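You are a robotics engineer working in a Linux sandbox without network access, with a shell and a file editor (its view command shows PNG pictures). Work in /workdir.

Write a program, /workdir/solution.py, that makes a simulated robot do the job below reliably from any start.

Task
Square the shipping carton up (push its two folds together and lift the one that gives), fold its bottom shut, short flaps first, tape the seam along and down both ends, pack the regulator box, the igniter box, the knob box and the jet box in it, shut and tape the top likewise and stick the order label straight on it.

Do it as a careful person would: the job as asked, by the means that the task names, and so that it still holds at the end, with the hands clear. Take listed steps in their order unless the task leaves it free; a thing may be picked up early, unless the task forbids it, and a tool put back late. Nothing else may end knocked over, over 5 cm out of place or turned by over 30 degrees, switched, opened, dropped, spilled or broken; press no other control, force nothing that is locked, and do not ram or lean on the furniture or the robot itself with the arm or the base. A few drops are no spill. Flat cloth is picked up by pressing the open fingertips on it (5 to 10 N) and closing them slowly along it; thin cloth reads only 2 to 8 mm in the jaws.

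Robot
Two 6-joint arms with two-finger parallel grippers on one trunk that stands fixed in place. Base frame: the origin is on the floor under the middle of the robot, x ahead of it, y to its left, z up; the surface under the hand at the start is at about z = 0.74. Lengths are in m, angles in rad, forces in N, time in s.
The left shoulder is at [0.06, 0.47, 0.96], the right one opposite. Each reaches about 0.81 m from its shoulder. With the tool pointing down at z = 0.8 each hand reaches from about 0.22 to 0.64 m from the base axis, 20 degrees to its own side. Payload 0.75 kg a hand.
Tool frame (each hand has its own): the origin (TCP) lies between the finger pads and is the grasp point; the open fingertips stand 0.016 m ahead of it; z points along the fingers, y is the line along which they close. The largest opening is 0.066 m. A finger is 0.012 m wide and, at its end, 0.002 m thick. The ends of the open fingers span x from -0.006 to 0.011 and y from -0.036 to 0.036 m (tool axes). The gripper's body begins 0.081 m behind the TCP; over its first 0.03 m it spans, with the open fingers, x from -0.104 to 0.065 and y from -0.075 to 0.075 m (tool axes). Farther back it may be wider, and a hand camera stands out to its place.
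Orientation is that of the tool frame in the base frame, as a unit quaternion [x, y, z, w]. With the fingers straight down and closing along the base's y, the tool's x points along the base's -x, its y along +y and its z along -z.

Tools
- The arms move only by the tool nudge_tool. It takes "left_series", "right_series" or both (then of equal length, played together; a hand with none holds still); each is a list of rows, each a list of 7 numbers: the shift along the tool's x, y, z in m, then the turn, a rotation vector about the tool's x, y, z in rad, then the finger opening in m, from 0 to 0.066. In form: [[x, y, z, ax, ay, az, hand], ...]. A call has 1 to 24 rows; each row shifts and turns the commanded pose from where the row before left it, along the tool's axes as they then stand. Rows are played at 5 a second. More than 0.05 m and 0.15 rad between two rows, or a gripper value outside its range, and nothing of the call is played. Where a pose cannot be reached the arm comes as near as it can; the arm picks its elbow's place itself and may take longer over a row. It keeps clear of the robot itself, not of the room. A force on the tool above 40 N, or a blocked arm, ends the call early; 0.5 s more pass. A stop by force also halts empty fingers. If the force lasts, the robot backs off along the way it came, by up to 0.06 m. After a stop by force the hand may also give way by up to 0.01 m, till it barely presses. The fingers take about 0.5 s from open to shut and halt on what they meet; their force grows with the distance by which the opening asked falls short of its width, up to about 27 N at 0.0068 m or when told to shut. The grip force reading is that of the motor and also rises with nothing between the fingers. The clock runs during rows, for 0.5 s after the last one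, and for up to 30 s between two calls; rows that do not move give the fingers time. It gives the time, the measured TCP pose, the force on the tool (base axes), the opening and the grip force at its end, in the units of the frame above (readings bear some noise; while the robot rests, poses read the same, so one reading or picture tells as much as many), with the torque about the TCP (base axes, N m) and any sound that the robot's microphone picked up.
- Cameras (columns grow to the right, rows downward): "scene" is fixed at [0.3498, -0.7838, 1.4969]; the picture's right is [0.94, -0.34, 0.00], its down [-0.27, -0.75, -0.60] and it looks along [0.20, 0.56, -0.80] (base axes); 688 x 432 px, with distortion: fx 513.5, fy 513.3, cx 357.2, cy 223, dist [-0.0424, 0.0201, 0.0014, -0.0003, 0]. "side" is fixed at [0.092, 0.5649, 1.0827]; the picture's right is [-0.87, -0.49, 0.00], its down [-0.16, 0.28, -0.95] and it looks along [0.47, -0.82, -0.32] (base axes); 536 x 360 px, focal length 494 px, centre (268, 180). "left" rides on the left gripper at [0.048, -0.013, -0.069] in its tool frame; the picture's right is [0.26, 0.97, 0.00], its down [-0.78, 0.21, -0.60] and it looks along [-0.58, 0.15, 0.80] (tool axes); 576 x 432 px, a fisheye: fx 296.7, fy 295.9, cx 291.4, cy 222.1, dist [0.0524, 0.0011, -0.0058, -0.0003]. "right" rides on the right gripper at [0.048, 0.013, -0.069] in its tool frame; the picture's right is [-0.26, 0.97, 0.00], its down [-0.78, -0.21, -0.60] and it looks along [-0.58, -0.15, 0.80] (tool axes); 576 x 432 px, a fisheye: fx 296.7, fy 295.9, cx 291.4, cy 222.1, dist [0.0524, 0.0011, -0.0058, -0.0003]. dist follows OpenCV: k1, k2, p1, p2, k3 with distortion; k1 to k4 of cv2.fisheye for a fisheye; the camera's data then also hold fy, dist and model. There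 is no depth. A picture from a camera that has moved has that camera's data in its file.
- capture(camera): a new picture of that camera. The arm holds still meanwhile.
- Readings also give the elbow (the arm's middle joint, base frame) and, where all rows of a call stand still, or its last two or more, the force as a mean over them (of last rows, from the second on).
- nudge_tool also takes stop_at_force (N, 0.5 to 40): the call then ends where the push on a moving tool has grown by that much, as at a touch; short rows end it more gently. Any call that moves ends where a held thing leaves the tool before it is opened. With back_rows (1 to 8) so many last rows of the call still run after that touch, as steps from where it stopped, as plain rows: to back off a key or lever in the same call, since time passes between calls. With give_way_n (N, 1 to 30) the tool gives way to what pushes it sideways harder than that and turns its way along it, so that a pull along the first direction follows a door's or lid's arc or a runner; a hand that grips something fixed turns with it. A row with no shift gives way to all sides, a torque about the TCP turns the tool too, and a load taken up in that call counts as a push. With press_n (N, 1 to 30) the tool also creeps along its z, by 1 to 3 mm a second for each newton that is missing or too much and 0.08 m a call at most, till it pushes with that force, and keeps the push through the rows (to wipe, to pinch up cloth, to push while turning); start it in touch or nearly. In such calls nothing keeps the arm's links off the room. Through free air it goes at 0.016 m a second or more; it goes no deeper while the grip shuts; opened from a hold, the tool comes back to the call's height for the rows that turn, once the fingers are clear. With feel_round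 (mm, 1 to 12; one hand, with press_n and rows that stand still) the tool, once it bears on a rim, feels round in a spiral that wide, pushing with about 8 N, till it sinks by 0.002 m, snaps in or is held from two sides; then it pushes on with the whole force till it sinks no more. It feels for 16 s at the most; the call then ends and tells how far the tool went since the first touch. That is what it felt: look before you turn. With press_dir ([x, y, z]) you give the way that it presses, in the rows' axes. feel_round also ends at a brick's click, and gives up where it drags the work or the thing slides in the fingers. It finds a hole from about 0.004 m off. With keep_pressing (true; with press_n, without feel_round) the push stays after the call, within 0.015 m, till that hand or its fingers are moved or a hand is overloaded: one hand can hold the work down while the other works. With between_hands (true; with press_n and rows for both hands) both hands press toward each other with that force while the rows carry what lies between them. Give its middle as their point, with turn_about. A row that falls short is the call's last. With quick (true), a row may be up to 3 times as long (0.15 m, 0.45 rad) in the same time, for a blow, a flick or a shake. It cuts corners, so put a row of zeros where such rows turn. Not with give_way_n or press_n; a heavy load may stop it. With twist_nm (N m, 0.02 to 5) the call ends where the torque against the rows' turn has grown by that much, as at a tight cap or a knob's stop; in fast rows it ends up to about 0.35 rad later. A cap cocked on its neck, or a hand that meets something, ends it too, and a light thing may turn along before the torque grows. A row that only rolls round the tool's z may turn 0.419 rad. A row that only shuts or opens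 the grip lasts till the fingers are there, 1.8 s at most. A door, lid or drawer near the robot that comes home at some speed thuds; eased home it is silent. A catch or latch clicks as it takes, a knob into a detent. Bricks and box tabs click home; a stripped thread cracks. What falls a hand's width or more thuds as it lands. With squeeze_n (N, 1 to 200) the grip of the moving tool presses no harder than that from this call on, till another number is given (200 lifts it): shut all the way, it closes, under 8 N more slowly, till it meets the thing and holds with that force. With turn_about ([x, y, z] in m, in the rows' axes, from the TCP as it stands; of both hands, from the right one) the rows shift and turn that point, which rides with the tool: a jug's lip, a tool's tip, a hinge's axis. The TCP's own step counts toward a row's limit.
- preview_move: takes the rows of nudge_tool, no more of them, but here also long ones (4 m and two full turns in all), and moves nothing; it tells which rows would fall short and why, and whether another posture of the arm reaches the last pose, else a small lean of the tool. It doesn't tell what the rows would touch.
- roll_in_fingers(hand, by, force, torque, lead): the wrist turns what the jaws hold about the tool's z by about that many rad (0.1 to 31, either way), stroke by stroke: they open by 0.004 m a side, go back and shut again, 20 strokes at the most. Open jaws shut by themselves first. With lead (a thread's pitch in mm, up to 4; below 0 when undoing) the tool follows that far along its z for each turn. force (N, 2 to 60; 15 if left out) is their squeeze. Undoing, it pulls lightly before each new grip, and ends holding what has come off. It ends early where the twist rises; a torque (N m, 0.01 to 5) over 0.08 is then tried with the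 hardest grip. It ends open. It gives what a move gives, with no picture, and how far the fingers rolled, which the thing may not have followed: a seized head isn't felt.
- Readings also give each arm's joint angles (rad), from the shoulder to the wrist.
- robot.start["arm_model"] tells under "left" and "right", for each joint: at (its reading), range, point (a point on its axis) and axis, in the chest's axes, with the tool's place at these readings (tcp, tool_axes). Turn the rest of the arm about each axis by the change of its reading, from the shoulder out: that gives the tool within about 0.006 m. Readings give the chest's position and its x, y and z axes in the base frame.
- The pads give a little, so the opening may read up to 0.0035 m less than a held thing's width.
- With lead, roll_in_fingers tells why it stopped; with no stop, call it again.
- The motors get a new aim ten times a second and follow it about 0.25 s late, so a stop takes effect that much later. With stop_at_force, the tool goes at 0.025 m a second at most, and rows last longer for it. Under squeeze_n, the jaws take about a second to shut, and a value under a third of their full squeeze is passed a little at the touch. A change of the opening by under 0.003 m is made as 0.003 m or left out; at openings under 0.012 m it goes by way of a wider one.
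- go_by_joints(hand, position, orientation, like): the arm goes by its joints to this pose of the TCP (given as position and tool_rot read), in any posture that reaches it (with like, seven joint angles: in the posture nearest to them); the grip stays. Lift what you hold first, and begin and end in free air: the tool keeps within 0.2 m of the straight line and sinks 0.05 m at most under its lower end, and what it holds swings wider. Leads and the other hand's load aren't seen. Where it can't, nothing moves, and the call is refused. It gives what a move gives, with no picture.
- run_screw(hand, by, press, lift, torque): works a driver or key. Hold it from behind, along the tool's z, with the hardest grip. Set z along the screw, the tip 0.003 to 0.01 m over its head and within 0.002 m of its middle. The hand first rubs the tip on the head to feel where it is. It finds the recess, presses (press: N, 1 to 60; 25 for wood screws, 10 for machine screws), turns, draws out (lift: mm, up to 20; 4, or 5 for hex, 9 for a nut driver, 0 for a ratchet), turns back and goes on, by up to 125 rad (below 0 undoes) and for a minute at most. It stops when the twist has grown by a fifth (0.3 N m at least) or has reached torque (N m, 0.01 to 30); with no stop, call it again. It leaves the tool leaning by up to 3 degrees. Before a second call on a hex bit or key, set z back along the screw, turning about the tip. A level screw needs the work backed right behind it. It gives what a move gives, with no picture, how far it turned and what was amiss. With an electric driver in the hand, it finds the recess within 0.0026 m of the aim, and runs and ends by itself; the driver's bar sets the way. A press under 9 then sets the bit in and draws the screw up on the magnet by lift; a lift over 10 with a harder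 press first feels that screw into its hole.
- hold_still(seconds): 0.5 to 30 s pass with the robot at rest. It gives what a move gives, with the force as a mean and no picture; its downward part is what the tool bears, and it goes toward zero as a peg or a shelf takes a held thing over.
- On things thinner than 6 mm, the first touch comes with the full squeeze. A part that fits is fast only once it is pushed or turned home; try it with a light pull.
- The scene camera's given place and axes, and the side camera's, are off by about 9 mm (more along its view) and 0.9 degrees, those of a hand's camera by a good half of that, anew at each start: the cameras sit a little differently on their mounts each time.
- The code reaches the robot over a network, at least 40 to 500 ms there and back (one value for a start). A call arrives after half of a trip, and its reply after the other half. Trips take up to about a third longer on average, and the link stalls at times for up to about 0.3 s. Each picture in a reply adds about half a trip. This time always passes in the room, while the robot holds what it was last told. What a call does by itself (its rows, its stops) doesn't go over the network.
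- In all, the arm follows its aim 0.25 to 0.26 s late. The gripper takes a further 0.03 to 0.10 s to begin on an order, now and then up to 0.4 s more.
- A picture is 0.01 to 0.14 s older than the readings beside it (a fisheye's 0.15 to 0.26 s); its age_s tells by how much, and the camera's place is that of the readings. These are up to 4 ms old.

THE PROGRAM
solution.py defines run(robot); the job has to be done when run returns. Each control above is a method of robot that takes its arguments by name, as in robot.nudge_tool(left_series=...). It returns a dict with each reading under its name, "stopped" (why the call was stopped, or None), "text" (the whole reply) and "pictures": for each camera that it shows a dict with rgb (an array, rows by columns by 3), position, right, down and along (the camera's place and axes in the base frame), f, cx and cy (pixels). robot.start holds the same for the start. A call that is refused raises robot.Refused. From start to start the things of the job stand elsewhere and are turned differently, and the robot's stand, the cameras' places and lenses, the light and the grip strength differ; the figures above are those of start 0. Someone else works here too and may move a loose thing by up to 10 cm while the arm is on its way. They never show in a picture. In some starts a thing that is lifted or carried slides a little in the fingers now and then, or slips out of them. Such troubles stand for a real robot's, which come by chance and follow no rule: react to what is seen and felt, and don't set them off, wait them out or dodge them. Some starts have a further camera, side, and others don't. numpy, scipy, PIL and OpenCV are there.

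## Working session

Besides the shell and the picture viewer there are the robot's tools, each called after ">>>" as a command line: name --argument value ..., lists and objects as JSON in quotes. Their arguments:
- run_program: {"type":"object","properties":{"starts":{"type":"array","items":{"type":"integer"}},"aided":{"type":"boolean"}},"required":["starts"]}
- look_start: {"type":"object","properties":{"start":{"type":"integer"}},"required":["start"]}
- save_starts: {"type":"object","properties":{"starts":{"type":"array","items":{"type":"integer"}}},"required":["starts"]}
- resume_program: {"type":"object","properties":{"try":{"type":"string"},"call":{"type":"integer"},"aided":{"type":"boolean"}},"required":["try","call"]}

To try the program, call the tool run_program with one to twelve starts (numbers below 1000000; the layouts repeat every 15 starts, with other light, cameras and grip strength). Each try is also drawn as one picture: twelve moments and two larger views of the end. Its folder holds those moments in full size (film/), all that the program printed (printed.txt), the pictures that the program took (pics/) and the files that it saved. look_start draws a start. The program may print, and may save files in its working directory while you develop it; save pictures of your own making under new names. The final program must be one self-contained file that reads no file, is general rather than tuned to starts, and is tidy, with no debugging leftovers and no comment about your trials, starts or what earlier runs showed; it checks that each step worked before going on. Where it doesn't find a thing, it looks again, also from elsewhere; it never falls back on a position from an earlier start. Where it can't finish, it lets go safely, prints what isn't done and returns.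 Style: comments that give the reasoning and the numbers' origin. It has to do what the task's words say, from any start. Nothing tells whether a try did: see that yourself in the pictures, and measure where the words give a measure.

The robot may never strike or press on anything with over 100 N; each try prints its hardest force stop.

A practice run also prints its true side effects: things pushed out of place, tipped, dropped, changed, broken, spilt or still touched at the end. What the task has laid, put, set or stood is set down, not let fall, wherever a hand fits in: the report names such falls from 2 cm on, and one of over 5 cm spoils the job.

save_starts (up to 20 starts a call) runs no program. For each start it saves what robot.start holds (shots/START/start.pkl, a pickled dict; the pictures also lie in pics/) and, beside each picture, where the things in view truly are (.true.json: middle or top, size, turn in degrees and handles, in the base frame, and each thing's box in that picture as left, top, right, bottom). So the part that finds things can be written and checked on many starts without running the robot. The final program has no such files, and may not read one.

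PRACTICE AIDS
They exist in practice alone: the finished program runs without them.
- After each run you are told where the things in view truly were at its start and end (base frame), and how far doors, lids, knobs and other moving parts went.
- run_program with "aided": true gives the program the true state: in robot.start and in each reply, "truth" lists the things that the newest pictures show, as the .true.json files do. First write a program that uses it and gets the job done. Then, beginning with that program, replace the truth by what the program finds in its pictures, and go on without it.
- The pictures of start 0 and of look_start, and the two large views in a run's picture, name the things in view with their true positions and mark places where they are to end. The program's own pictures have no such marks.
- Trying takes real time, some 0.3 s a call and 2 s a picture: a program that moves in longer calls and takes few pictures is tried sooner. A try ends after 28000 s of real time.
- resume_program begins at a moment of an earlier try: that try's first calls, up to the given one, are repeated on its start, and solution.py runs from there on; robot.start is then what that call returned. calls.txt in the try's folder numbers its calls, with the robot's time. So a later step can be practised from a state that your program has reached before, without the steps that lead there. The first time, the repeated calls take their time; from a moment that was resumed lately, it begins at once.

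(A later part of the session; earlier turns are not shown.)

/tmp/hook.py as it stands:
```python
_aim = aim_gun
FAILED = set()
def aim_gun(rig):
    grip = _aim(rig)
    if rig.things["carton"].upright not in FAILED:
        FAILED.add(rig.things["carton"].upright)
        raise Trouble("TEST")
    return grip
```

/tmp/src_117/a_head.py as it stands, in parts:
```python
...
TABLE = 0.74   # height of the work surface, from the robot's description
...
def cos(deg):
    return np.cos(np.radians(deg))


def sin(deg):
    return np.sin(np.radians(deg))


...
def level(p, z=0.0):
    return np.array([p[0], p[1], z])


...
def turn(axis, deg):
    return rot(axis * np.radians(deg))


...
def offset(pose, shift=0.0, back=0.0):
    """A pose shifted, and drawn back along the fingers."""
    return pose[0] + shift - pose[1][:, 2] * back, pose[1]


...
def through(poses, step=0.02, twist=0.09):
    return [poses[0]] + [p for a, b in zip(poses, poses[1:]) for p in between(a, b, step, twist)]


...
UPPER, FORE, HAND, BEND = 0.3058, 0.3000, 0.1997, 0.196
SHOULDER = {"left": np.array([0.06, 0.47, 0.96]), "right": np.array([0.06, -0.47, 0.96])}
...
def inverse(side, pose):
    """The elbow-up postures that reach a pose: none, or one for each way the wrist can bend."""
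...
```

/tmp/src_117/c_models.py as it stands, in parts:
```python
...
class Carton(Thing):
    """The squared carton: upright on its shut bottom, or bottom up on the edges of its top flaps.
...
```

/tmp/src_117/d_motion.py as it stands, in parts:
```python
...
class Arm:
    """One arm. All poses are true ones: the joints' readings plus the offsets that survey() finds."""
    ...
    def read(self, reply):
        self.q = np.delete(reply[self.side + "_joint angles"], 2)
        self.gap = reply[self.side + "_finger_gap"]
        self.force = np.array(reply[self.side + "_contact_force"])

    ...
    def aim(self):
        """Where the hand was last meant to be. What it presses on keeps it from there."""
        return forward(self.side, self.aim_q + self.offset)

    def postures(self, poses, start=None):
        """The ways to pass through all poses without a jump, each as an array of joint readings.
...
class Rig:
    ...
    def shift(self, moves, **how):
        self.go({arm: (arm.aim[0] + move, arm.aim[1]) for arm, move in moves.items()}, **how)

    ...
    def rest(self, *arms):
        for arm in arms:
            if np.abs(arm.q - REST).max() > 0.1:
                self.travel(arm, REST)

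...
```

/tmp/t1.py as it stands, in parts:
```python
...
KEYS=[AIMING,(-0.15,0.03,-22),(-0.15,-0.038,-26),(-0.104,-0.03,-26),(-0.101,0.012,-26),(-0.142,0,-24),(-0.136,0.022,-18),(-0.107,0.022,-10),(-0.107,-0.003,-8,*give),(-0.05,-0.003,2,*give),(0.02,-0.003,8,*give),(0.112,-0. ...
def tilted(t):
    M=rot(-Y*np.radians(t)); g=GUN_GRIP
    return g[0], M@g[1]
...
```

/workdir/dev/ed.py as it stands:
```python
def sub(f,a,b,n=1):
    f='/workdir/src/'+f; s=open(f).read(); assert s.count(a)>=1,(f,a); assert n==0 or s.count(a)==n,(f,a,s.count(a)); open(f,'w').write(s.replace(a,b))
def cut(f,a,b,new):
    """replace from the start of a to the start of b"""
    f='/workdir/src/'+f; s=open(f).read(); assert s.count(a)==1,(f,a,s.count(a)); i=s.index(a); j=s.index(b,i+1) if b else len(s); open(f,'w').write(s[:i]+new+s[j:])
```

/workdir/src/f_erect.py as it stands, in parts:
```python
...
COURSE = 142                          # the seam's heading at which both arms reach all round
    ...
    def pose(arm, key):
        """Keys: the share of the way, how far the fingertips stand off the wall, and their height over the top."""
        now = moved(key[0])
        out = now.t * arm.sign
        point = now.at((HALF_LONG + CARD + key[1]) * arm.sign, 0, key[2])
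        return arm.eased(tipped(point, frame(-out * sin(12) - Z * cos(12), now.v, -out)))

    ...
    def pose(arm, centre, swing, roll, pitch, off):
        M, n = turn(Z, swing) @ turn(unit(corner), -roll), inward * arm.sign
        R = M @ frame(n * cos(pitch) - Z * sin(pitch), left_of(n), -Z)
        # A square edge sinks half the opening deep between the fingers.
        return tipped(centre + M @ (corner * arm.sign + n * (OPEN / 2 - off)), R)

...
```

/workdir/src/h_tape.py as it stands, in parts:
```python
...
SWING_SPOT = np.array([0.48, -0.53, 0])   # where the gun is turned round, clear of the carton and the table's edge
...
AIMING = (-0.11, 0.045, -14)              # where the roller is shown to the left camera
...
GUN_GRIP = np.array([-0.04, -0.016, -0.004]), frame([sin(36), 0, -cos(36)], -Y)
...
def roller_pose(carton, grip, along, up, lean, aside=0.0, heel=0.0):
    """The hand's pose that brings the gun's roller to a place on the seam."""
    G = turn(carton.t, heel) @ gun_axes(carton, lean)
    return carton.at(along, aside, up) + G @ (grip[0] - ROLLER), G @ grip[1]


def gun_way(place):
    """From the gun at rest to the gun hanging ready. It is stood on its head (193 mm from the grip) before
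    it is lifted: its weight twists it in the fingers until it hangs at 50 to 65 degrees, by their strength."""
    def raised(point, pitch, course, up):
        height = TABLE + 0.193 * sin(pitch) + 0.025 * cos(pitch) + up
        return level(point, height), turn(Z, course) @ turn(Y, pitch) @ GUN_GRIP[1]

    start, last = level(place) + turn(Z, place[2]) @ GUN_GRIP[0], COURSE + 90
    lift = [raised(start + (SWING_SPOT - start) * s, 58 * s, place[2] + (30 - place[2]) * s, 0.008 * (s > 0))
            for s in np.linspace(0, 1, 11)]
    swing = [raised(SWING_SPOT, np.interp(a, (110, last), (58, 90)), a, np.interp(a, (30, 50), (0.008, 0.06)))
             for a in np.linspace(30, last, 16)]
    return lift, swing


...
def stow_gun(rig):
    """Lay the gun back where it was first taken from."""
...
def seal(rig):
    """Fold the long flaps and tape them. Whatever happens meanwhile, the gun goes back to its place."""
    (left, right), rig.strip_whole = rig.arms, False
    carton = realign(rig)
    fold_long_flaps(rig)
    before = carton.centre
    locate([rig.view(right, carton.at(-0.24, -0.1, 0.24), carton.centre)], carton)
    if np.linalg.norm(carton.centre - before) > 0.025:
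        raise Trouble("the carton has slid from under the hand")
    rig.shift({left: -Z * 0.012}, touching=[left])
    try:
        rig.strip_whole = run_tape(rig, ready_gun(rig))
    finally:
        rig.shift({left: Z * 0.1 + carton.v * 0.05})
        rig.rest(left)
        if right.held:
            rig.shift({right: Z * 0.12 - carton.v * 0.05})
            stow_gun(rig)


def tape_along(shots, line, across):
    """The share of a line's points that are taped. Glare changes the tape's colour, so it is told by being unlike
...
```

>>> run_program --starts '[1058,1059,1047,1036]' --aided false

```text
start 1058: the program ran to its end; ended at 1992 s after 886 calls; force stops 0; side effects: none; picture: runs/131_start1058/film.png
truly, at the start (base frame, m): shipping carton middle [0.439, -0.166, 0.742], turned -84.0 degrees; regulator box middle [0.401, 0.112, 0.759], turned -75.0 degrees; shipping carton inside top [0.395, -0.171, 0.828], turned -84.0 degrees; igniter box middle [0.501, 0.209, 0.755], turned 177.0 degrees; knob box middle [0.501, 0.091, 0.759], turned -97.0 degrees; jet box middle [0.434, 0.291, 0.753], turned -87.0 degrees; order label middle [0.668, 0.168, 0.815], turned -108.0 degrees; shipping carton left bottom flap middle [0.346, -0.14, 0.749], turned to 0.0 degrees (shut 90.0, open 0.0); shipping carton front bottom flap middle [0.346, -0.176, 0.742], turned to 0.0 degrees (shut 90.0, open 0.0); shipping carton left wall middle [0.436, -0.132, 0.749], turned to 2.0 degrees (shut 90.0, open 0.0); shipping carton left top flap middle [0.525, -0.123, 0.749], turned to 0.0 degrees (shut 90.0, open 0.0); shipping carton back bottom flap middle [0.363, -0.345, 0.752], turned to 0.0 degrees (shut 90.0, open 0.0); shipping carton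 front top flap middle [0.532, -0.157, 0.742], turned to 0.0 degrees (shut 90.0, open 0.0); shipping carton back wall middle [0.456, -0.336, 0.752], turned to 178.0 degrees (shut 90.0, open 0.0); shipping carton right bottom flap middle [0.37, -0.379, 0.745], turned to -0.0 degrees (shut 90.0, open 0.0); shipping carton right wall middle [0.459, -0.371, 0.745], turned to 2.0 degrees (shut 90.0, open 0.0)
truly, at the end (base frame, m): shipping carton middle [0.438, -0.016, 0.792], turned -38.0 degrees; regulator box middle [0.443, -0.127, 0.766], turned 52.0 degrees; shipping carton inside top [0.385, -0.084, 0.748], turned -38.0 degrees; igniter box middle [0.436, -0.126, 0.8], turned -128.0 degrees; knob box middle [0.377, -0.078, 0.764], turned -39.0 degrees; jet box middle [0.387, -0.086, 0.796], turned 142.0 degrees; order label middle [0.414, -0.05, 0.845], turned -128.0 degrees; rack post middle [0.539, 0.493, 0.806], turned -90.0 degrees; brass thumb nut middle [0.354, 0.493, 0.761], turned -90.0 degrees; rack post middle [0.539, 0.443, 0.806], turned -90.0 degrees; brass thumb nut middle [0.41, 0.493, 0.761], turned -90.0 degrees; brass thumb nut middle [0.466, 0.493, 0.761], turned -90.0 degrees
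truly, parts that move: shipping carton left bottom flap turns from 90 (shut) to 0 (open) degrees: 0 at the start, 0 to 163.8 on the way, 89.7 at the end; shipping carton front bottom flap turns from 90 (shut) to 0 (open) degrees: 0 at the start, -2.4 to 90.4 on the way, 90 at the end; shipping carton left wall turns from 90 (shut) to 0 (open) degrees: 2 at the start, 2 to 135 on the way, 87.9 at the end; shipping carton left top flap turns from 90 (shut) to 0 (open) degrees: 0 at the start, 0 to 158.1 on the way, 90 at the end; shipping carton back bottom flap turns from 90 (shut) to 0 (open) degrees: 0 at the start, -1.8 to 90.3 on the way, 90 at the end; shipping carton front top flap turns from 90 (shut) to 0 (open) degrees: 0 at the start, -52.6 to 90.3 on the way, 90.3 at the end; shipping carton back wall turns from 90 (shut) to 0 (open) degrees: 178 at the start, 45 to 178 on the way, 92.1 at the end; shipping carton right bottom flap turns from 90 (shut) to 0 (open) degrees: -0 at the start, -0 to 159.6 on the way, 89.7 at the end
Mishap in 'make room': the fingers do not get round the regulator box
again: make room
Mishap in 'shut and tape the bottom': a hand cannot follow its path
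again: shut and tape the bottom
Mishap in 'shut and tape the top': TEST
again: shut and tape the top

start 1059: the program ran to its end; ended at 1988 s after 921 calls; force stops 1, the hardest at 43 N; side effects: none; picture: runs/131_start1059/film.png
truly, at the start (base frame, m): shipping carton middle [0.454, -0.134, 0.742], turned -90.0 degrees; regulator box middle [0.346, 0.039, 0.759], turned -180.0 degrees; shipping carton inside top [0.409, -0.134, 0.828], turned -90.0 degrees; igniter box middle [0.525, 0.033, 0.755], turned -83.0 degrees; knob box middle [0.381, 0.23, 0.759], turned 145.0 degrees; jet box middle [0.473, 0.181, 0.753], turned -9.0 degrees; order label middle [0.574, 0.142, 0.815], turned -90.0 degrees; shipping carton left bottom flap middle [0.364, -0.098, 0.749], turned to 0.0 degrees (shut 90.0, open 0.0); shipping carton front bottom flap middle [0.36, -0.134, 0.742], turned to 0.0 degrees (shut 90.0, open 0.0); shipping carton left wall middle [0.454, -0.098, 0.749], turned to 2.0 degrees (shut 90.0, open 0.0); shipping carton back bottom flap middle [0.36, -0.303, 0.752], turned to 0.0 degrees (shut 90.0, open 0.0); shipping carton left top flap middle [0.544, -0.098, 0.749], turned to 0.0 degrees (shut 90.0, open 0.0); shipping carton back wall middle [0.454, -0.303, 0.752], turned to 178.0 degrees (shut 90.0, open 0.0); shipping carton front top flap middle [0.548, -0.134, 0.742], turned to 0.0 degrees (shut 90.0, open 0.0); shipping carton right bottom flap middle [0.364, -0.339, 0.745], turned to -0.0 degrees (shut 90.0, open 0.0); shipping carton right wall middle [0.454, -0.339, 0.745], turned to 2.0 degrees (shut 90.0, open 0.0)
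truly, at the end (base frame, m): shipping carton middle [0.457, -0.005, 0.792], turned -42.0 degrees; regulator box middle [0.447, -0.112, 0.766], turned -132.0 degrees; shipping carton inside top [0.399, -0.069, 0.748], turned -42.0 degrees; igniter box middle [0.449, -0.112, 0.8], turned -132.0 degrees; knob box middle [0.393, -0.062, 0.764], turned 137.0 degrees; jet box middle [0.398, -0.066, 0.796], turned -43.0 degrees; order label middle [0.429, -0.033, 0.845], turned -133.0 degrees; rack post middle [0.489, 0.493, 0.806], turned -90.0 degrees; rack post middle [0.489, 0.443, 0.806], turned -90.0 degrees; brass thumb nut middle [0.36, 0.493, 0.761], turned -90.0 degrees; brass thumb nut middle [0.304, 0.493, 0.761], turned -90.0 degrees
truly, parts that move: shipping carton left bottom flap turns from 90 (shut) to 0 (open) degrees: 0 at the start, 0 to 157.1 on the way, 89.7 at the end; shipping carton front bottom flap turns from 90 (shut) to 0 (open) degrees: 0 at the start, -2.4 to 90.4 on the way, 90 at the end; shipping carton left wall turns from 90 (shut) to 0 (open) degrees: 2 at the start, 2 to 135 on the way, 89 at the end; shipping carton back bottom flap turns from 90 (shut) to 0 (open) degrees: 0 at the start, -2.1 to 90.4 on the way, 90 at the end; shipping carton left top flap turns from 90 (shut) to 0 (open) degrees: 0 at the start, 0 to 153.8 on the way, 90 at the end; shipping carton back wall turns from 90 (shut) to 0 (open) degrees: 178 at the start, 45 to 178 on the way, 91 at the end; shipping carton front top flap turns from 90 (shut) to 0 (open) degrees: 0 at the start, -54.1 to 90.3 on the way, 90.3 at the end; shipping carton right bottom flap turns from 90 (shut) to 0 (open) degrees: -0 at the start, -0 to 161.1 on the way, 89.7 at the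 end
Mishap in 'make room': the jet box was not gripped
again: make room
Mishap in 'make room': stopped in row 10 (left hand): the held thing left the tool; the commanded pose is now the measured one
again: make room
Mishap in 'shut and tape the bottom': TEST
again: shut and tape the bottom
Mishap in 'shut and tape the top': TEST
again: shut and tape the top

start 1047: the program ran to its end; ended at 2653 s after 1024 calls; force stops 0; side effects: sp gun on the floor; picture: runs/131_start1047/film.png
truly, at the start (base frame, m): shipping carton middle [0.383, -0.103, 0.742], turned -81.0 degrees; regulator box middle [0.384, 0.077, 0.759], turned -101.0 degrees; shipping carton inside top [0.339, -0.11, 0.828], turned -81.0 degrees; igniter box middle [0.414, 0.276, 0.755], turned -82.0 degrees; knob box middle [0.55, 0.029, 0.759], turned 5.0 degrees; jet box middle [0.409, 0.191, 0.753], turned -116.0 degrees; order label middle [0.572, 0.134, 0.815], turned -88.0 degrees; shipping carton left bottom flap middle [0.289, -0.082, 0.749], turned to 0.0 degrees (shut 90.0, open 0.0); shipping carton front bottom flap middle [0.29, -0.118, 0.742], turned to 0.0 degrees (shut 90.0, open 0.0); shipping carton left wall middle [0.377, -0.068, 0.749], turned to 2.0 degrees (shut 90.0, open 0.0); shipping carton back bottom flap middle [0.318, -0.285, 0.752], turned to 0.0 degrees (shut 90.0, open 0.0); shipping carton back wall middle [0.41, -0.27, 0.752], turned to 178.0 degrees (shut 90.0, open 0.0); shipping carton left top flap middle [0.466, -0.054, 0.749], turned to 0.0 degrees (shut 90.0, open 0.0); shipping carton front top flap middle [0.476, -0.088, 0.742], turned to 0.0 degrees (shut 90.0, open 0.0); shipping carton right bottom flap middle [0.327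, -0.319, 0.745], turned to -0.0 degrees (shut 90.0, open 0.0); shipping carton right wall middle [0.416, -0.305, 0.745], turned to 2.0 degrees (shut 90.0, open 0.0)
truly, at the end (base frame, m): shipping carton middle [0.36, -0.127, 0.876], turned -37.0 degrees; regulator box middle [0.323, 0.225, 0.759], turned 0.0 degrees; shipping carton inside top [0.412, -0.058, 0.921], turned -37.0 degrees; igniter box middle [0.414, 0.276, 0.755], turned -82.0 degrees; knob box middle [0.486, 0.197, 0.759], turned 1.0 degrees; jet box middle [0.413, 0.197, 0.753], turned -59.0 degrees; order label middle [0.572, 0.134, 0.815], turned -88.0 degrees; rack post middle [0.489, 0.493, 0.806], turned -90.0 degrees; rack post middle [0.489, 0.443, 0.806], turned -90.0 degrees; brass thumb nut middle [0.36, 0.493, 0.761], turned -90.0 degrees; brass thumb nut middle [0.416, 0.493, 0.761], turned -90.0 degrees; brass thumb nut middle [0.304, 0.493, 0.761], turned -90.0 degrees; parts board middle [0.399, 0.469, 0.753], turned -90.0 degrees; short burner tube middle [0.39, 0.564, 0.749], turned -89.0 degrees
truly, parts that move: shipping carton left bottom flap turns from 90 (shut) to 0 (open) degrees: 0 at the start, 0 to 153.5 on the way, 88.6 at the end; shipping carton front bottom flap turns from 90 (shut) to 0 (open) degrees: 0 at the start, -2.5 to 90.3 on the way, 53.4 at the end; shipping carton left wall turns from 90 (shut) to 0 (open) degrees: 2 at the start, 2 to 135 on the way, 88.5 at the end; shipping carton back bottom flap turns from 90 (shut) to 0 (open) degrees: 0 at the start, -2.7 to 90.3 on the way, 53.4 at the end; shipping carton back wall turns from 90 (shut) to 0 (open) degrees: 178 at the start, 45 to 178 on the way, 91.5 at the end; shipping carton left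 top flap turns from 90 (shut) to 0 (open) degrees: 0 at the start, 0 to 0 on the way, 0 at the end; shipping carton front top flap turns from 90 (shut) to 0 (open) degrees: 0 at the start, -4.8 to 1.5 on the way, -1 at the end; shipping carton right bottom flap turns from 90 (shut) to 0 (open) degrees: -0 at the start, -0 to 162.7 on the way, 89 at the end
Mishap in 'shut and tape the bottom': a hand cannot follow its path
again: shut and tape the bottom
Mishap with the tape gun: the tape gun is not to be seen
Mishap with the tape gun: the tape gun is not to be seen
Mishap in 'shut and tape the bottom': the tape gun is not in the hand
again: shut and tape the bottom
Mishap with the tape gun: the tape gun is not to be seen
Mishap with the tape gun: the tape gun is not to be seen
Mishap in 'shut and tape the bottom': the tape gun is not in the hand
again: shut and tape the bottom
Mishap with the tape gun: the tape gun is not to be seen
Mishap with the tape gun: the tape gun is not to be seen
Mishap in 'shut and tape the bottom': the tape gun is not in the hand
again: shut and tape the bottom
Mishap with the tape gun: the tape gun is not to be seen
Mishap with the tape gun: the tape gun is not to be seen
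Mishap in 'shut and tape the bottom': the tape gun is not in the hand
again: shut and tape the bottom
Mishap with the tape gun: the tape gun is not to be seen
Mishap with the tape gun: the tape gun is not to be seen
Mishap in 'shut and tape the bottom': the tape gun is not in the hand
again: shut and tape the bottom
Mishap with the tape gun: the tape gun is not to be seen
Mishap with the tape gun: the tape gun is not to be seen
Mishap in 'shut and tape the bottom': the tape gun is not in the hand
again: shut and tape the bottom
Mishap with the tape gun: the tape gun is not to be seen
Mishap with the tape gun: the tape gun is not to be seen
Mishap in 'shut and tape the bottom': the tape gun is not in the hand
again: shut and tape the bottom
Gave up: it did not work in 8 attempts. Not done: shut and tape the bottom; turn the carton over; place it for packing; open its top wide; pack the regulator box; pack the igniter box; pack the knob box; pack the jet box; place it for taping again; fold the short top flaps; shut and tape the top; stick the label on; put the tape gun back

start 1036: the program ran to its end; ended at 1943 s after 928 calls; force stops 0; side effects: none; picture: runs/131_start1036/film.png
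truly, at the start (base frame, m): shipping carton middle [0.404, -0.049, 0.742], turned -91.0 degrees; regulator box middle [0.357, 0.283, 0.759], turned -21.0 degrees; shipping carton inside top [0.36, -0.048, 0.828], turned -91.0 degrees; igniter box middle [0.485, 0.325, 0.755], turned 178.0 degrees; knob box middle [0.428, 0.171, 0.759], turned 69.0 degrees; jet box middle [0.328, 0.143, 0.753], turned 31.0 degrees; order label middle [0.567, 0.304, 0.815], turned -99.0 degrees; shipping carton left bottom flap middle [0.315, -0.011, 0.749], turned to 0.0 degrees (shut 90.0, open 0.0); shipping carton front bottom flap middle [0.311, -0.046, 0.742], turned to 0.0 degrees (shut 90.0, open 0.0); shipping carton left wall middle [0.405, -0.013, 0.749], turned to 2.0 degrees (shut 90.0, open 0.0); shipping carton back bottom flap middle [0.307, -0.216, 0.752], turned to 0.0 degrees (shut 90.0, open 0.0); shipping carton back wall middle [0.4, -0.218, 0.752], turned to 178.0 degrees (shut 90.0, open 0.0); shipping carton left top flap middle [0.495, -0.016, 0.749], turned to 0.0 degrees (shut 90.0, open 0.0); shipping carton front top flap middle [0.498, -0.051, 0.742], turned to 0.0 degrees (shut 90.0, open 0.0); shipping carton back top flap middle [0.494, -0.221, 0.752], turned to 0.0 degrees (shut 90.0, open 0.0); label feeder middle [0.592, 0.3, 0.777], turned -99.0 degrees
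truly, at the end (base frame, m): shipping carton middle [0.467, -0.003, 0.792], turned -45.0 degrees; regulator box middle [0.45, -0.11, 0.766], turned 45.0 degrees; shipping carton inside top [0.406, -0.064, 0.748], turned -45.0 degrees; igniter box middle [0.452, -0.109, 0.8], turned -134.0 degrees; knob box middle [0.399, -0.059, 0.764], turned -135.0 degrees; jet box middle [0.404, -0.062, 0.796], turned 135.0 degrees; order label middle [0.438, -0.033, 0.845], turned -136.0 degrees; rack post middle [0.489, 0.543, 0.806], turned -90.0 degrees; rack post middle [0.489, 0.593, 0.806], turned -90.0 degrees; brass thumb nut middle [0.416, 0.593, 0.761], turned -90.0 degrees
truly, parts that move: shipping carton left bottom flap turns from 90 (shut) to 0 (open) degrees: 0 at the start, 0 to 165 on the way, 89.7 at the end; shipping carton front bottom flap turns from 90 (shut) to 0 (open) degrees: 0 at the start, -2.5 to 90.4 on the way, 90 at the end; shipping carton left wall turns from 90 (shut) to 0 (open) degrees: 2 at the start, 2 to 135 on the way, 88.3 at the end; shipping carton back bottom flap turns from 90 (shut) to 0 (open) degrees: 0 at the start, -1.5 to 90.3 on the way, 90 at the end; shipping carton back wall turns from 90 (shut) to 0 (open) degrees: 178 at the start, 45 to 178 on the way, 91.7 at the end; shipping carton left top flap turns from 90 (shut) to 0 (open) degrees: 0 at the start, 0 to 158.9 on the way, 90 at the end; shipping carton front top flap turns from 90 (shut) to 0 (open) degrees: 0 at the start, -53.1 to 90.3 on the way, 90.3 at the end; shipping carton back top flap turns from 90 (shut) to 0 (open) degrees: 0 at the start, -50.8 to 90.3 on the way, 89.8 at the end
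Mishap in 'shut and tape the bottom': TEST
again: shut and tape the bottom
Mishap in 'pack the igniter box': the igniter box was not gripped
again: pack the igniter box
Mishap in 'shut and tape the top': TEST
again: shut and tape the top
```

```bash
cd /workdir && for d in runs/131_*; do echo == $d; RUN=$(basename $d) dev/lg "roller|REALIGN|MISHAP|AGAIN|stroke|taped|NO CHAIN|gun home|TROUBLE" 130; done
```

```text
== runs/131_start1036
REALIGN [-0.008 0.005 2.381]
 roller -4 -3 seam -4 tilt -0.4 0.95 46 0.35
MISHAP TEST
taped [0.02 0 0] False
AGAIN shut and tape the bottom
REALIGN [-0.019 -0.02 -1.05]
 roller 7 -9 seam -5 tilt 4.3 0.93 47 0.36
 roller -4 1 seam -5 tilt -0.7 0.95 47 0.36
stroke rip | rip rip, rip rip, rip rip, rip, rip | rip | rip | 0.1 0.0003
taped [1 1 1] True
REALIGN [-0.005 -0.003 -1.336]
MISHAP the igniter box was not gripped
AGAIN pack the igniter box
REALIGN [0.004 -0.003 1.26]
 roller 0 -5 seam -4 tilt 1.4 0.94 47 0.23
 roller -3 1 seam -4 tilt 0.0 0.96 47 0.23
MISHAP TEST
taped [0.2 0 0] False
AGAIN shut and tape the top
REALIGN [-0.009 -0.014 3.19]
 roller 1 -4 seam -4 tilt 1.1 0.95 46 0.24
 roller -1 5 seam -4 tilt 0.7 0.96 47 0.22
stroke rip | rip rip, rip, rip rip, rip rip, rip, rip, rip | rip | rip, snap, rip | 0.106 0.0007
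taped [1 1 1] True
REALIGN [-0.009 0.009 2.278]
gun home [0.005 0.001 -0.682]
gun home [0.005 0.002 -0.635]
== runs/131_start1047
REALIGN [-0.012 0.002 -0.083]
 roller 24 -3 seam -2 tilt 8.6 0.92 47 0.26
 roller -2 -3 seam -2 tilt -0.7 0.96 47 0.25
NO CHAIN [('right', array([0.326, 0.398, 0.948, 0.628, 1.208, -0.524]), array([0.55 , -0.191, 1.161]), array([0.525, -0.226, 1.263
MISHAP a hand cannot follow its path
taped [0.06 0 0] False
AGAIN shut and tape the bottom
REALIGN [-0.013 -0.02 -1.841]
MISHAP gun the tape gun is not to be seen
MISHAP gun the tape gun is not to be seen
MISHAP the tape gun is not in the hand
taped [0.26 0 0] False
AGAIN shut and tape the bottom
REALIGN [-0.016 -0.027 -0.416]
MISHAP gun the tape gun is not to be seen
MISHAP gun the tape gun is not to be seen
MISHAP the tape gun is not in the hand
taped [0.24 0 0] False
AGAIN shut and tape the bottom
REALIGN [-0.018 -0.026 0.046]
MISHAP gun the tape gun is not to be seen
MISHAP gun the tape gun is not to be seen
MISHAP the tape gun is not in the hand
taped [0.26 0 0] False
AGAIN shut and tape the bottom
REALIGN [-0.019 -0.026 -0.143]
MISHAP gun the tape gun is not to be seen
MISHAP gun the tape gun is not to be seen
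MISHAP the tape gun is not in the hand
taped [0.32 0 0] False
AGAIN shut and tape the bottom
REALIGN [-0.018 -0.026 -0.458]
MISHAP gun the tape gun is not to be seen
MISHAP gun the tape gun is not to be seen
MISHAP the tape gun is not in the hand
taped [0.32 0 0] False
AGAIN shut and tape the bottom
REALIGN [-0.018 -0.027 -0.357]
MISHAP gun the tape gun is not to be seen
MISHAP gun the tape gun is not to be seen
MISHAP the tape gun is not in the hand
taped [0.22 0 0] False
AGAIN shut and tape the bottom
REALIGN [-0.016 -0.026 0.34]
MISHAP gun the tape gun is not to be seen
MISHAP gun the tape gun is not to be seen
MISHAP the tape gun is not in the hand
taped [0.22 0 0] False
AGAIN shut and tape the bottom
TROUBLE it did not work in 8 attempts
== runs/131_start1058
MISHAP the fingers do not get round the regulator box
AGAIN make room
REALIGN [-0.012 -0.003 2.349]
 roller 26 1 seam -4 tilt 9.3 0.87 49 0.32
 roller -2 -4 seam -4 tilt 0.0 0.97 47 0.34
NO CHAIN [('right', array([0.333, 0.382, 0.988, 0.606, 1.237, -0.562]), array([0.549, -0.191, 1.155]), array([0.523, -0.225, 1.258
MISHAP a hand cannot follow its path
taped [0 0 0] False
AGAIN shut and tape the bottom
REALIGN [-0.018 -0.024 -0.799]
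 roller 35 4 seam -5 tilt 10.0 0.86 51 0.28
 roller -5 1 seam -5 tilt 0.4 0.96 48 0.29
stroke rip | rip rip, rip, rip rip, rip rip, rip, rip | rip | rip | 0.106 0.0004
taped [1 1 1] True
REALIGN [-0.007 0 -2.018]
REALIGN [0.009 -0.004 1.433]
 roller 34 -2 seam -1 tilt 10.4 0.87 50 0.26
 roller 1 3 seam -2 tilt -0.4 0.98 48 0.26
MISHAP TEST
taped [0 0 0] False
AGAIN shut and tape the top
REALIGN [-0.006 -0.012 1.295]
 roller 30 3 seam -2 tilt 9.3 0.88 49 0.32
 roller -3 0 seam -2 tilt 0.4 0.97 48 0.32
stroke rip | rip rip, rip, rip rip, rip rip, rip, rip rip | rip | rip | 0.112 0.0002
taped [1 1 1] True
REALIGN [-0.006 0.003 2.723]
gun home [0.007 0.009 0.987]
gun home [0.007 0.009 1.043]
== runs/131_start1059
MISHAP the jet box was not gripped
AGAIN make room
MISHAP stopped in row 10 (left hand): the held thing left the tool; the commanded pose is now the measured one
AGAIN make room
REALIGN [-0.009 0.005 0.327]
 roller 19 -10 seam -1 tilt 2.5 0.96 48 0.29
 roller 1 3 seam -1 tilt 1.1 0.96 48 0.31
MISHAP TEST
taped [0.08 0 0] False
AGAIN shut and tape the bottom
REALIGN [-0.015 -0.025 -0.015]
 roller 24 -2 seam 0 tilt 8.2 0.91 48 0.38
 roller -1 0 seam 0 tilt -0.4 0.97 48 0.37
stroke rip | rip rip, rip rip, rip rip, rip | rip rip | | 0.1 0.0
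taped [1 1 1] True
REALIGN [-0.006 0.002 -0.135]
REALIGN [0.01 -0.004 -0.81]
 roller 22 -1 seam -2 tilt 7.5 0.9 48 0.21
 roller -1 -2 seam -2 tilt -0.4 0.96 48 0.2
MISHAP TEST
taped [0.04 0 0] False
AGAIN shut and tape the top
REALIGN [-0.006 -0.012 2.575]
 roller 22 -2 seam -2 tilt 7.5 0.91 48 0.25
 roller -4 -2 seam -2 tilt -0.7 0.96 47 0.23
stroke rip | rip rip, rip, rip rip, rip rip, rip, rip | rip | rip, snap, rip | 0.106 0.0005
taped [1 1 1] True
REALIGN [-0.007 0.004 1.857]
gun home [0.005 0.007 0.237]
gun home [0.005 0.007 0.241]
```

```bash
cd /workdir && cat > /tmp/t8.py <<'E'
exec(open('/tmp/t1.py').read().split("if __name__")[0])
def way(place,P,spot,h0=30,h1=110,h2=232):
    def raised(point, pitch, course, up):
        height = TABLE + 0.193 * sin(pitch) + 0.025 * cos(pitch) + up
        return level(point, height), turn(Z, course) @ turn(Y, pitch) @ GUN_GRIP[1]
    start, last = level(place) + turn(Z, place[2]) @ GUN_GRIP[0], COURSE + 90
    lift = [raised(start + (spot - start) * s, P * s, place[2] + (h0 - place[2]) * s, 0.008 * (s > 0)) for s in np.linspace(0, 1, 11)]
    swing = [raised(spot, np.interp(a, (h1, h2), (P, 90)), a, np.interp(a, (h0, h0+20), (0.008, 0.06))) for a in np.linspace(h0, last, 16)]
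    return lift, swing
a=Arm('right'); c=Carton(False,(0.39,-0.085),COURSE)
for h1,h2 in ((110,232),(30,232),(30,170),(30,130),(30,90)):
    l,s=way(np.array([0.6,-0.58,15]),58,SWING_SPOT,30,h1,h2)
    poses=[offset(l[0],Z*0.12)]+l+s+[roller_pose(c,GUN_GRIP,*AIMING)]
    ch=a.postures(through(poses,0.03,0.15))
    print(h1,h2,[(k.min(0),k.max(0)) for k in ch],max(np.linalg.norm(level(offset(p,back=HAND)[0]-SHOULDER['right'])) for p in s).round(3))
st=lambda p:int(1000*np.linalg.norm(offset(p,back=HAND)[0]-SHOULDER['right']))
for up in (False,True):
    for t in (-3,5,10,14):
        c=Carton(up,(0.39,-0.085),COURSE); c.pose[4:8]=90; g=tilted(t); out=[]
        l,s=gun_way(np.array([0.6,-0.58,15]))
        for k in KEYS:
            p=roller_pose(c,g,*k)
            H=roller_pose(c,GUN_GRIP,0,0.075,0)[0][2]
            r=(p[0]+Z*min(0.12,H-p[0][2])-c.v*0.05,p[1])
            q=[q for q in inverse('right',p) if q[4]>0][0]
            ok=a.postures(through([p,r,(level(s[-1][0],r[0][2]),s[-1][1]),s[-1]],0.02,0.1),q)
            out.append(f"{st(r)}{'' if ok else '!'}")
        print(up,t,*out)
E
python3 /tmp/t8.py
```

```text
110 232 [(array([-0.53, -0.12,  1.3 , -0.44,  0.41, -1.9 ]), array([0.31, 0.67, 2.11, 1.15, 1.64, 2.6 ]))] 0.485
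30 232 [(array([-0.53, -0.15,  1.3 , -0.69,  0.35, -1.9 ]), array([0.31, 0.67, 2.17, 1.15, 1.68, 2.6 ]))] 0.485
30 170 [(array([-0.53, -0.18,  1.3 , -0.99,  0.1 , -1.9 ]), array([0.31, 0.67, 2.29, 1.23, 1.7 , 2.6 ]))] 0.485
30 130 [(array([-0.53, -0.18,  1.28, -1.23,  0.08, -1.9 ]), array([0.31, 0.67, 2.29, 1.23, 1.73, 2.6 ]))] 0.485
30 90 [(array([-0.53, -0.18,  1.25, -1.23,  0.08, -1.9 ]), array([0.31, 0.67, 2.29, 1.23, 1.8 , 2.6 ]))] 0.491
False -3 501 538 532 509 519 538 522 492 498 465 454 474 471 514 530 499 485 502 482 467 496
False 5 527 565 558 536 546 565 548 518 524 492 482 502 499 542 558 527 513 530 509 494 522
False 10 544 581 575 553 563 581 565 535 541 509 499 519 516 559 575 544 530 547 526 511 538
False 14 557 594 588 567 576 594 578 548 554 523 513 533 530 572 588 557 544 561 540 525 552
True -3 450 493 491 464 472 493 474 440 445 408 396 419 418 469 494 460 450 464 430 412 445
True 5 476 518 516 491 498 518 500 465 471 435 423 447 445 497 522 488 478 491 456 439 470
True 10 492 534 532 507 515 535 516 482 488 452 441 464 462 514 539 505 495 508 473 455 486
True 14 505 547 545 520 528 548 529 495 501 465 455 478 476 528 553 519 509 522 487 469 499
```

```bash
cd /workdir && python3 - <<'E'
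exec(open('/workdir/dev/ed.py').read())
sub('h_tape.py','''    finally:
        rig.shift({left: Z * 0.1 + carton.v * 0.05})
        rig.rest(left)
        if right.held:
            rig.shift({right: Z * 0.12 - carton.v * 0.05})
            stow_gun(rig)
''','''    finally:
        if right.held:   # The gun rises clear of flaps that may spring up. Much higher, the arm would not reach.
            clear = roller_pose(carton, GUN_GRIP, 0, 0.075, 0)[0][2]
            rig.shift({right: Z * min(clear - right.aim[0][2], 0.12) - carton.v * 0.05})
        rig.shift({left: Z * 0.1 + carton.v * 0.05})
        rig.rest(left)
        if right.held:
            stow_gun(rig)
''')
sub('h_tape.py','''it is lifted: its weight twists it in the fingers until it hangs at 50 to 65 degrees, by their strength."""''','''it is lifted: the more level it is held, the more its weight twists it in the fingers."""''')
E
dev/cfg None 6 /tmp/hook.py; grep -n "realign" src/*.py
```

```text
src/f_erect.py:250:def realign(rig):
src/f_erect.py:284:    carton = realign(rig)
src/h_tape.py:302:    carton = realign(rig)
src/j_label.py:10:    carton, label, (left, right) = realign(rig), rig.things["label"], rig.arms
```

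>>> run_program --starts '[1058,1047]' --aided false

```text
start 1058: the program ran to its end; ended at 798 s after 348 calls; force stops 0; side effects: none; picture: runs/132_start1058/film.png
truly, at the start (base frame, m): shipping carton middle [0.439, -0.166, 0.742], turned -84.0 degrees; regulator box middle [0.401, 0.112, 0.759], turned -75.0 degrees; shipping carton inside top [0.395, -0.171, 0.828], turned -84.0 degrees; igniter box middle [0.501, 0.209, 0.755], turned 177.0 degrees; knob box middle [0.501, 0.091, 0.759], turned -97.0 degrees; jet box middle [0.434, 0.291, 0.753], turned -87.0 degrees; order label middle [0.668, 0.168, 0.815], turned -108.0 degrees; shipping carton left bottom flap middle [0.346, -0.14, 0.749], turned to 0.0 degrees (shut 90.0, open 0.0); shipping carton front bottom flap middle [0.346, -0.176, 0.742], turned to 0.0 degrees (shut 90.0, open 0.0); shipping carton left wall middle [0.436, -0.132, 0.749], turned to 2.0 degrees (shut 90.0, open 0.0); shipping carton left top flap middle [0.525, -0.123, 0.749], turned to 0.0 degrees (shut 90.0, open 0.0); shipping carton back bottom flap middle [0.363, -0.345, 0.752], turned to 0.0 degrees (shut 90.0, open 0.0); shipping carton front top flap middle [0.532, -0.157, 0.742], turned to 0.0 degrees (shut 90.0, open 0.0); shipping carton back wall middle [0.456, -0.336, 0.752], turned to 178.0 degrees (shut 90.0, open 0.0); shipping carton right bottom flap middle [0.37, -0.379, 0.745], turned to -0.0 degrees (shut 90.0, open 0.0); shipping carton right wall middle [0.459, -0.371, 0.745], turned to 2.0 degrees (shut 90.0, open 0.0)
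truly, at the end (base frame, m): shipping carton middle [0.339, -0.153, 0.876], turned -36.0 degrees; regulator box middle [0.404, 0.167, 0.759], turned -91.0 degrees; shipping carton inside top [0.389, -0.083, 0.921], turned -36.0 degrees; igniter box middle [0.501, 0.209, 0.755], turned 177.0 degrees; knob box middle [0.523, 0.118, 0.759], turned -61.0 degrees; jet box middle [0.434, 0.291, 0.753], turned -87.0 degrees; order label middle [0.668, 0.168, 0.815], turned -108.0 degrees; rack post middle [0.539, 0.493, 0.806], turned -90.0 degrees; brass thumb nut middle [0.354, 0.493, 0.761], turned -90.0 degrees; brass thumb nut middle [0.41, 0.493, 0.761], turned -90.0 degrees; rack post middle [0.539, 0.443, 0.806], turned -90.0 degrees; brass thumb nut middle [0.466, 0.493, 0.761], turned -90.0 degrees
truly, parts that move: shipping carton left bottom flap turns from 90 (shut) to 0 (open) degrees: 0 at the start, 0 to 152.3 on the way, 90 at the end; shipping carton front bottom flap turns from 90 (shut) to 0 (open) degrees: 0 at the start, -2.5 to 90.3 on the way, 90.1 at the end; shipping carton left wall turns from 90 (shut) to 0 (open) degrees: 2 at the start, 2 to 135 on the way, 87.7 at the end; shipping carton left top flap turns from 90 (shut) to 0 (open) degrees: 0 at the start, 0 to 0 on the way, 0 at the end; shipping carton back bottom flap turns from 90 (shut) to 0 (open) degrees: 0 at the start, -1.7 to 90.3 on the way, 90.3 at the end; shipping carton front top flap turns from 90 (shut) to 0 (open) degrees: 0 at the start, -1.3 to 1.3 on the way, 0.1 at the end; shipping carton back wall turns from 90 (shut) to 0 (open) degrees: 178 at the start, 45 to 178 on the way, 92.3 at the end; shipping carton right bottom flap turns from 90 (shut) to 0 (open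) degrees: -0 at the start, -0 to 155.6 on the way, 90 at the end
Mishap in 'shut and tape the bottom': TEST
again: shut and tape the bottom

start 1047: the program ran to its end; ended at 815 s after 381 calls; force stops 0; side effects: none; picture: runs/132_start1047/film.png
truly, at the start (base frame, m): shipping carton middle [0.383, -0.103, 0.742], turned -81.0 degrees; regulator box middle [0.384, 0.077, 0.759], turned -101.0 degrees; shipping carton inside top [0.339, -0.11, 0.828], turned -81.0 degrees; igniter box middle [0.414, 0.276, 0.755], turned -82.0 degrees; knob box middle [0.55, 0.029, 0.759], turned 5.0 degrees; jet box middle [0.409, 0.191, 0.753], turned -116.0 degrees; order label middle [0.572, 0.134, 0.815], turned -88.0 degrees; shipping carton left bottom flap middle [0.289, -0.082, 0.749], turned to 0.0 degrees (shut 90.0, open 0.0); shipping carton front bottom flap middle [0.29, -0.118, 0.742], turned to 0.0 degrees (shut 90.0, open 0.0); shipping carton left wall middle [0.377, -0.068, 0.749], turned to 2.0 degrees (shut 90.0, open 0.0); shipping carton back bottom flap middle [0.318, -0.285, 0.752], turned to 0.0 degrees (shut 90.0, open 0.0); shipping carton back wall middle [0.41, -0.27, 0.752], turned to 178.0 degrees (shut 90.0, open 0.0); shipping carton left top flap middle [0.466, -0.054, 0.749], turned to 0.0 degrees (shut 90.0, open 0.0); shipping carton front top flap middle [0.476, -0.088, 0.742], turned to 0.0 degrees (shut 90.0, open 0.0); shipping carton right bottom flap middle [0.327, -0.319, 0.745], turned to -0.0 degrees (shut 90.0, open 0.0); shipping carton right wall middle [0.416, -0.305, 0.745], turned to 2.0 degrees (shut 90.0, open 0.0)
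truly, at the end (base frame, m): shipping carton middle [0.349, -0.154, 0.876], turned -36.0 degrees; regulator box middle [0.322, 0.227, 0.759], turned 0.0 degrees; shipping carton inside top [0.4, -0.084, 0.921], turned -36.0 degrees; igniter box middle [0.414, 0.276, 0.755], turned -82.0 degrees; knob box middle [0.489, 0.196, 0.759], turned 1.0 degrees; jet box middle [0.411, 0.195, 0.753], turned -60.0 degrees; order label middle [0.572, 0.134, 0.815], turned -88.0 degrees; rack post middle [0.489, 0.493, 0.806], turned -90.0 degrees; rack post middle [0.489, 0.443, 0.806], turned -90.0 degrees; brass thumb nut middle [0.36, 0.493, 0.761], turned -90.0 degrees; brass thumb nut middle [0.416, 0.493, 0.761], turned -90.0 degrees; brass thumb nut middle [0.304, 0.493, 0.761], turned -90.0 degrees; short burner tube middle [0.39, 0.564, 0.749], turned -89.0 degrees
truly, parts that move: shipping carton left bottom flap turns from 90 (shut) to 0 (open) degrees: 0 at the start, 0 to 156.7 on the way, 91.3 at the end; shipping carton front bottom flap turns from 90 (shut) to 0 (open) degrees: 0 at the start, -2.6 to 90.4 on the way, 90.2 at the end; shipping carton left wall turns from 90 (shut) to 0 (open) degrees: 2 at the start, 2 to 135 on the way, 88.5 at the end; shipping carton back bottom flap turns from 90 (shut) to 0 (open) degrees: 0 at the start, -3.7 to 90.4 on the way, 90.4 at the end; shipping carton back wall turns from 90 (shut) to 0 (open) degrees: 178 at the start, 45 to 178 on the way, 91.5 at the end; shipping carton left top flap turns from 90 (shut) to 0 (open) degrees: 0 at the start, 0 to 0 on the way, 0 at the end; shipping carton front top flap turns from 90 (shut) to 0 (open) degrees: 0 at the start, -1.8 to 1.3 on the way, 0.1 at the end; shipping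 carton right bottom flap turns from 90 (shut) to 0 (open) degrees: -0 at the start, -0 to 171.1 on the way, 93.3 at the end
Mishap in 'shut and tape the bottom': TEST
again: shut and tape the bottom
```

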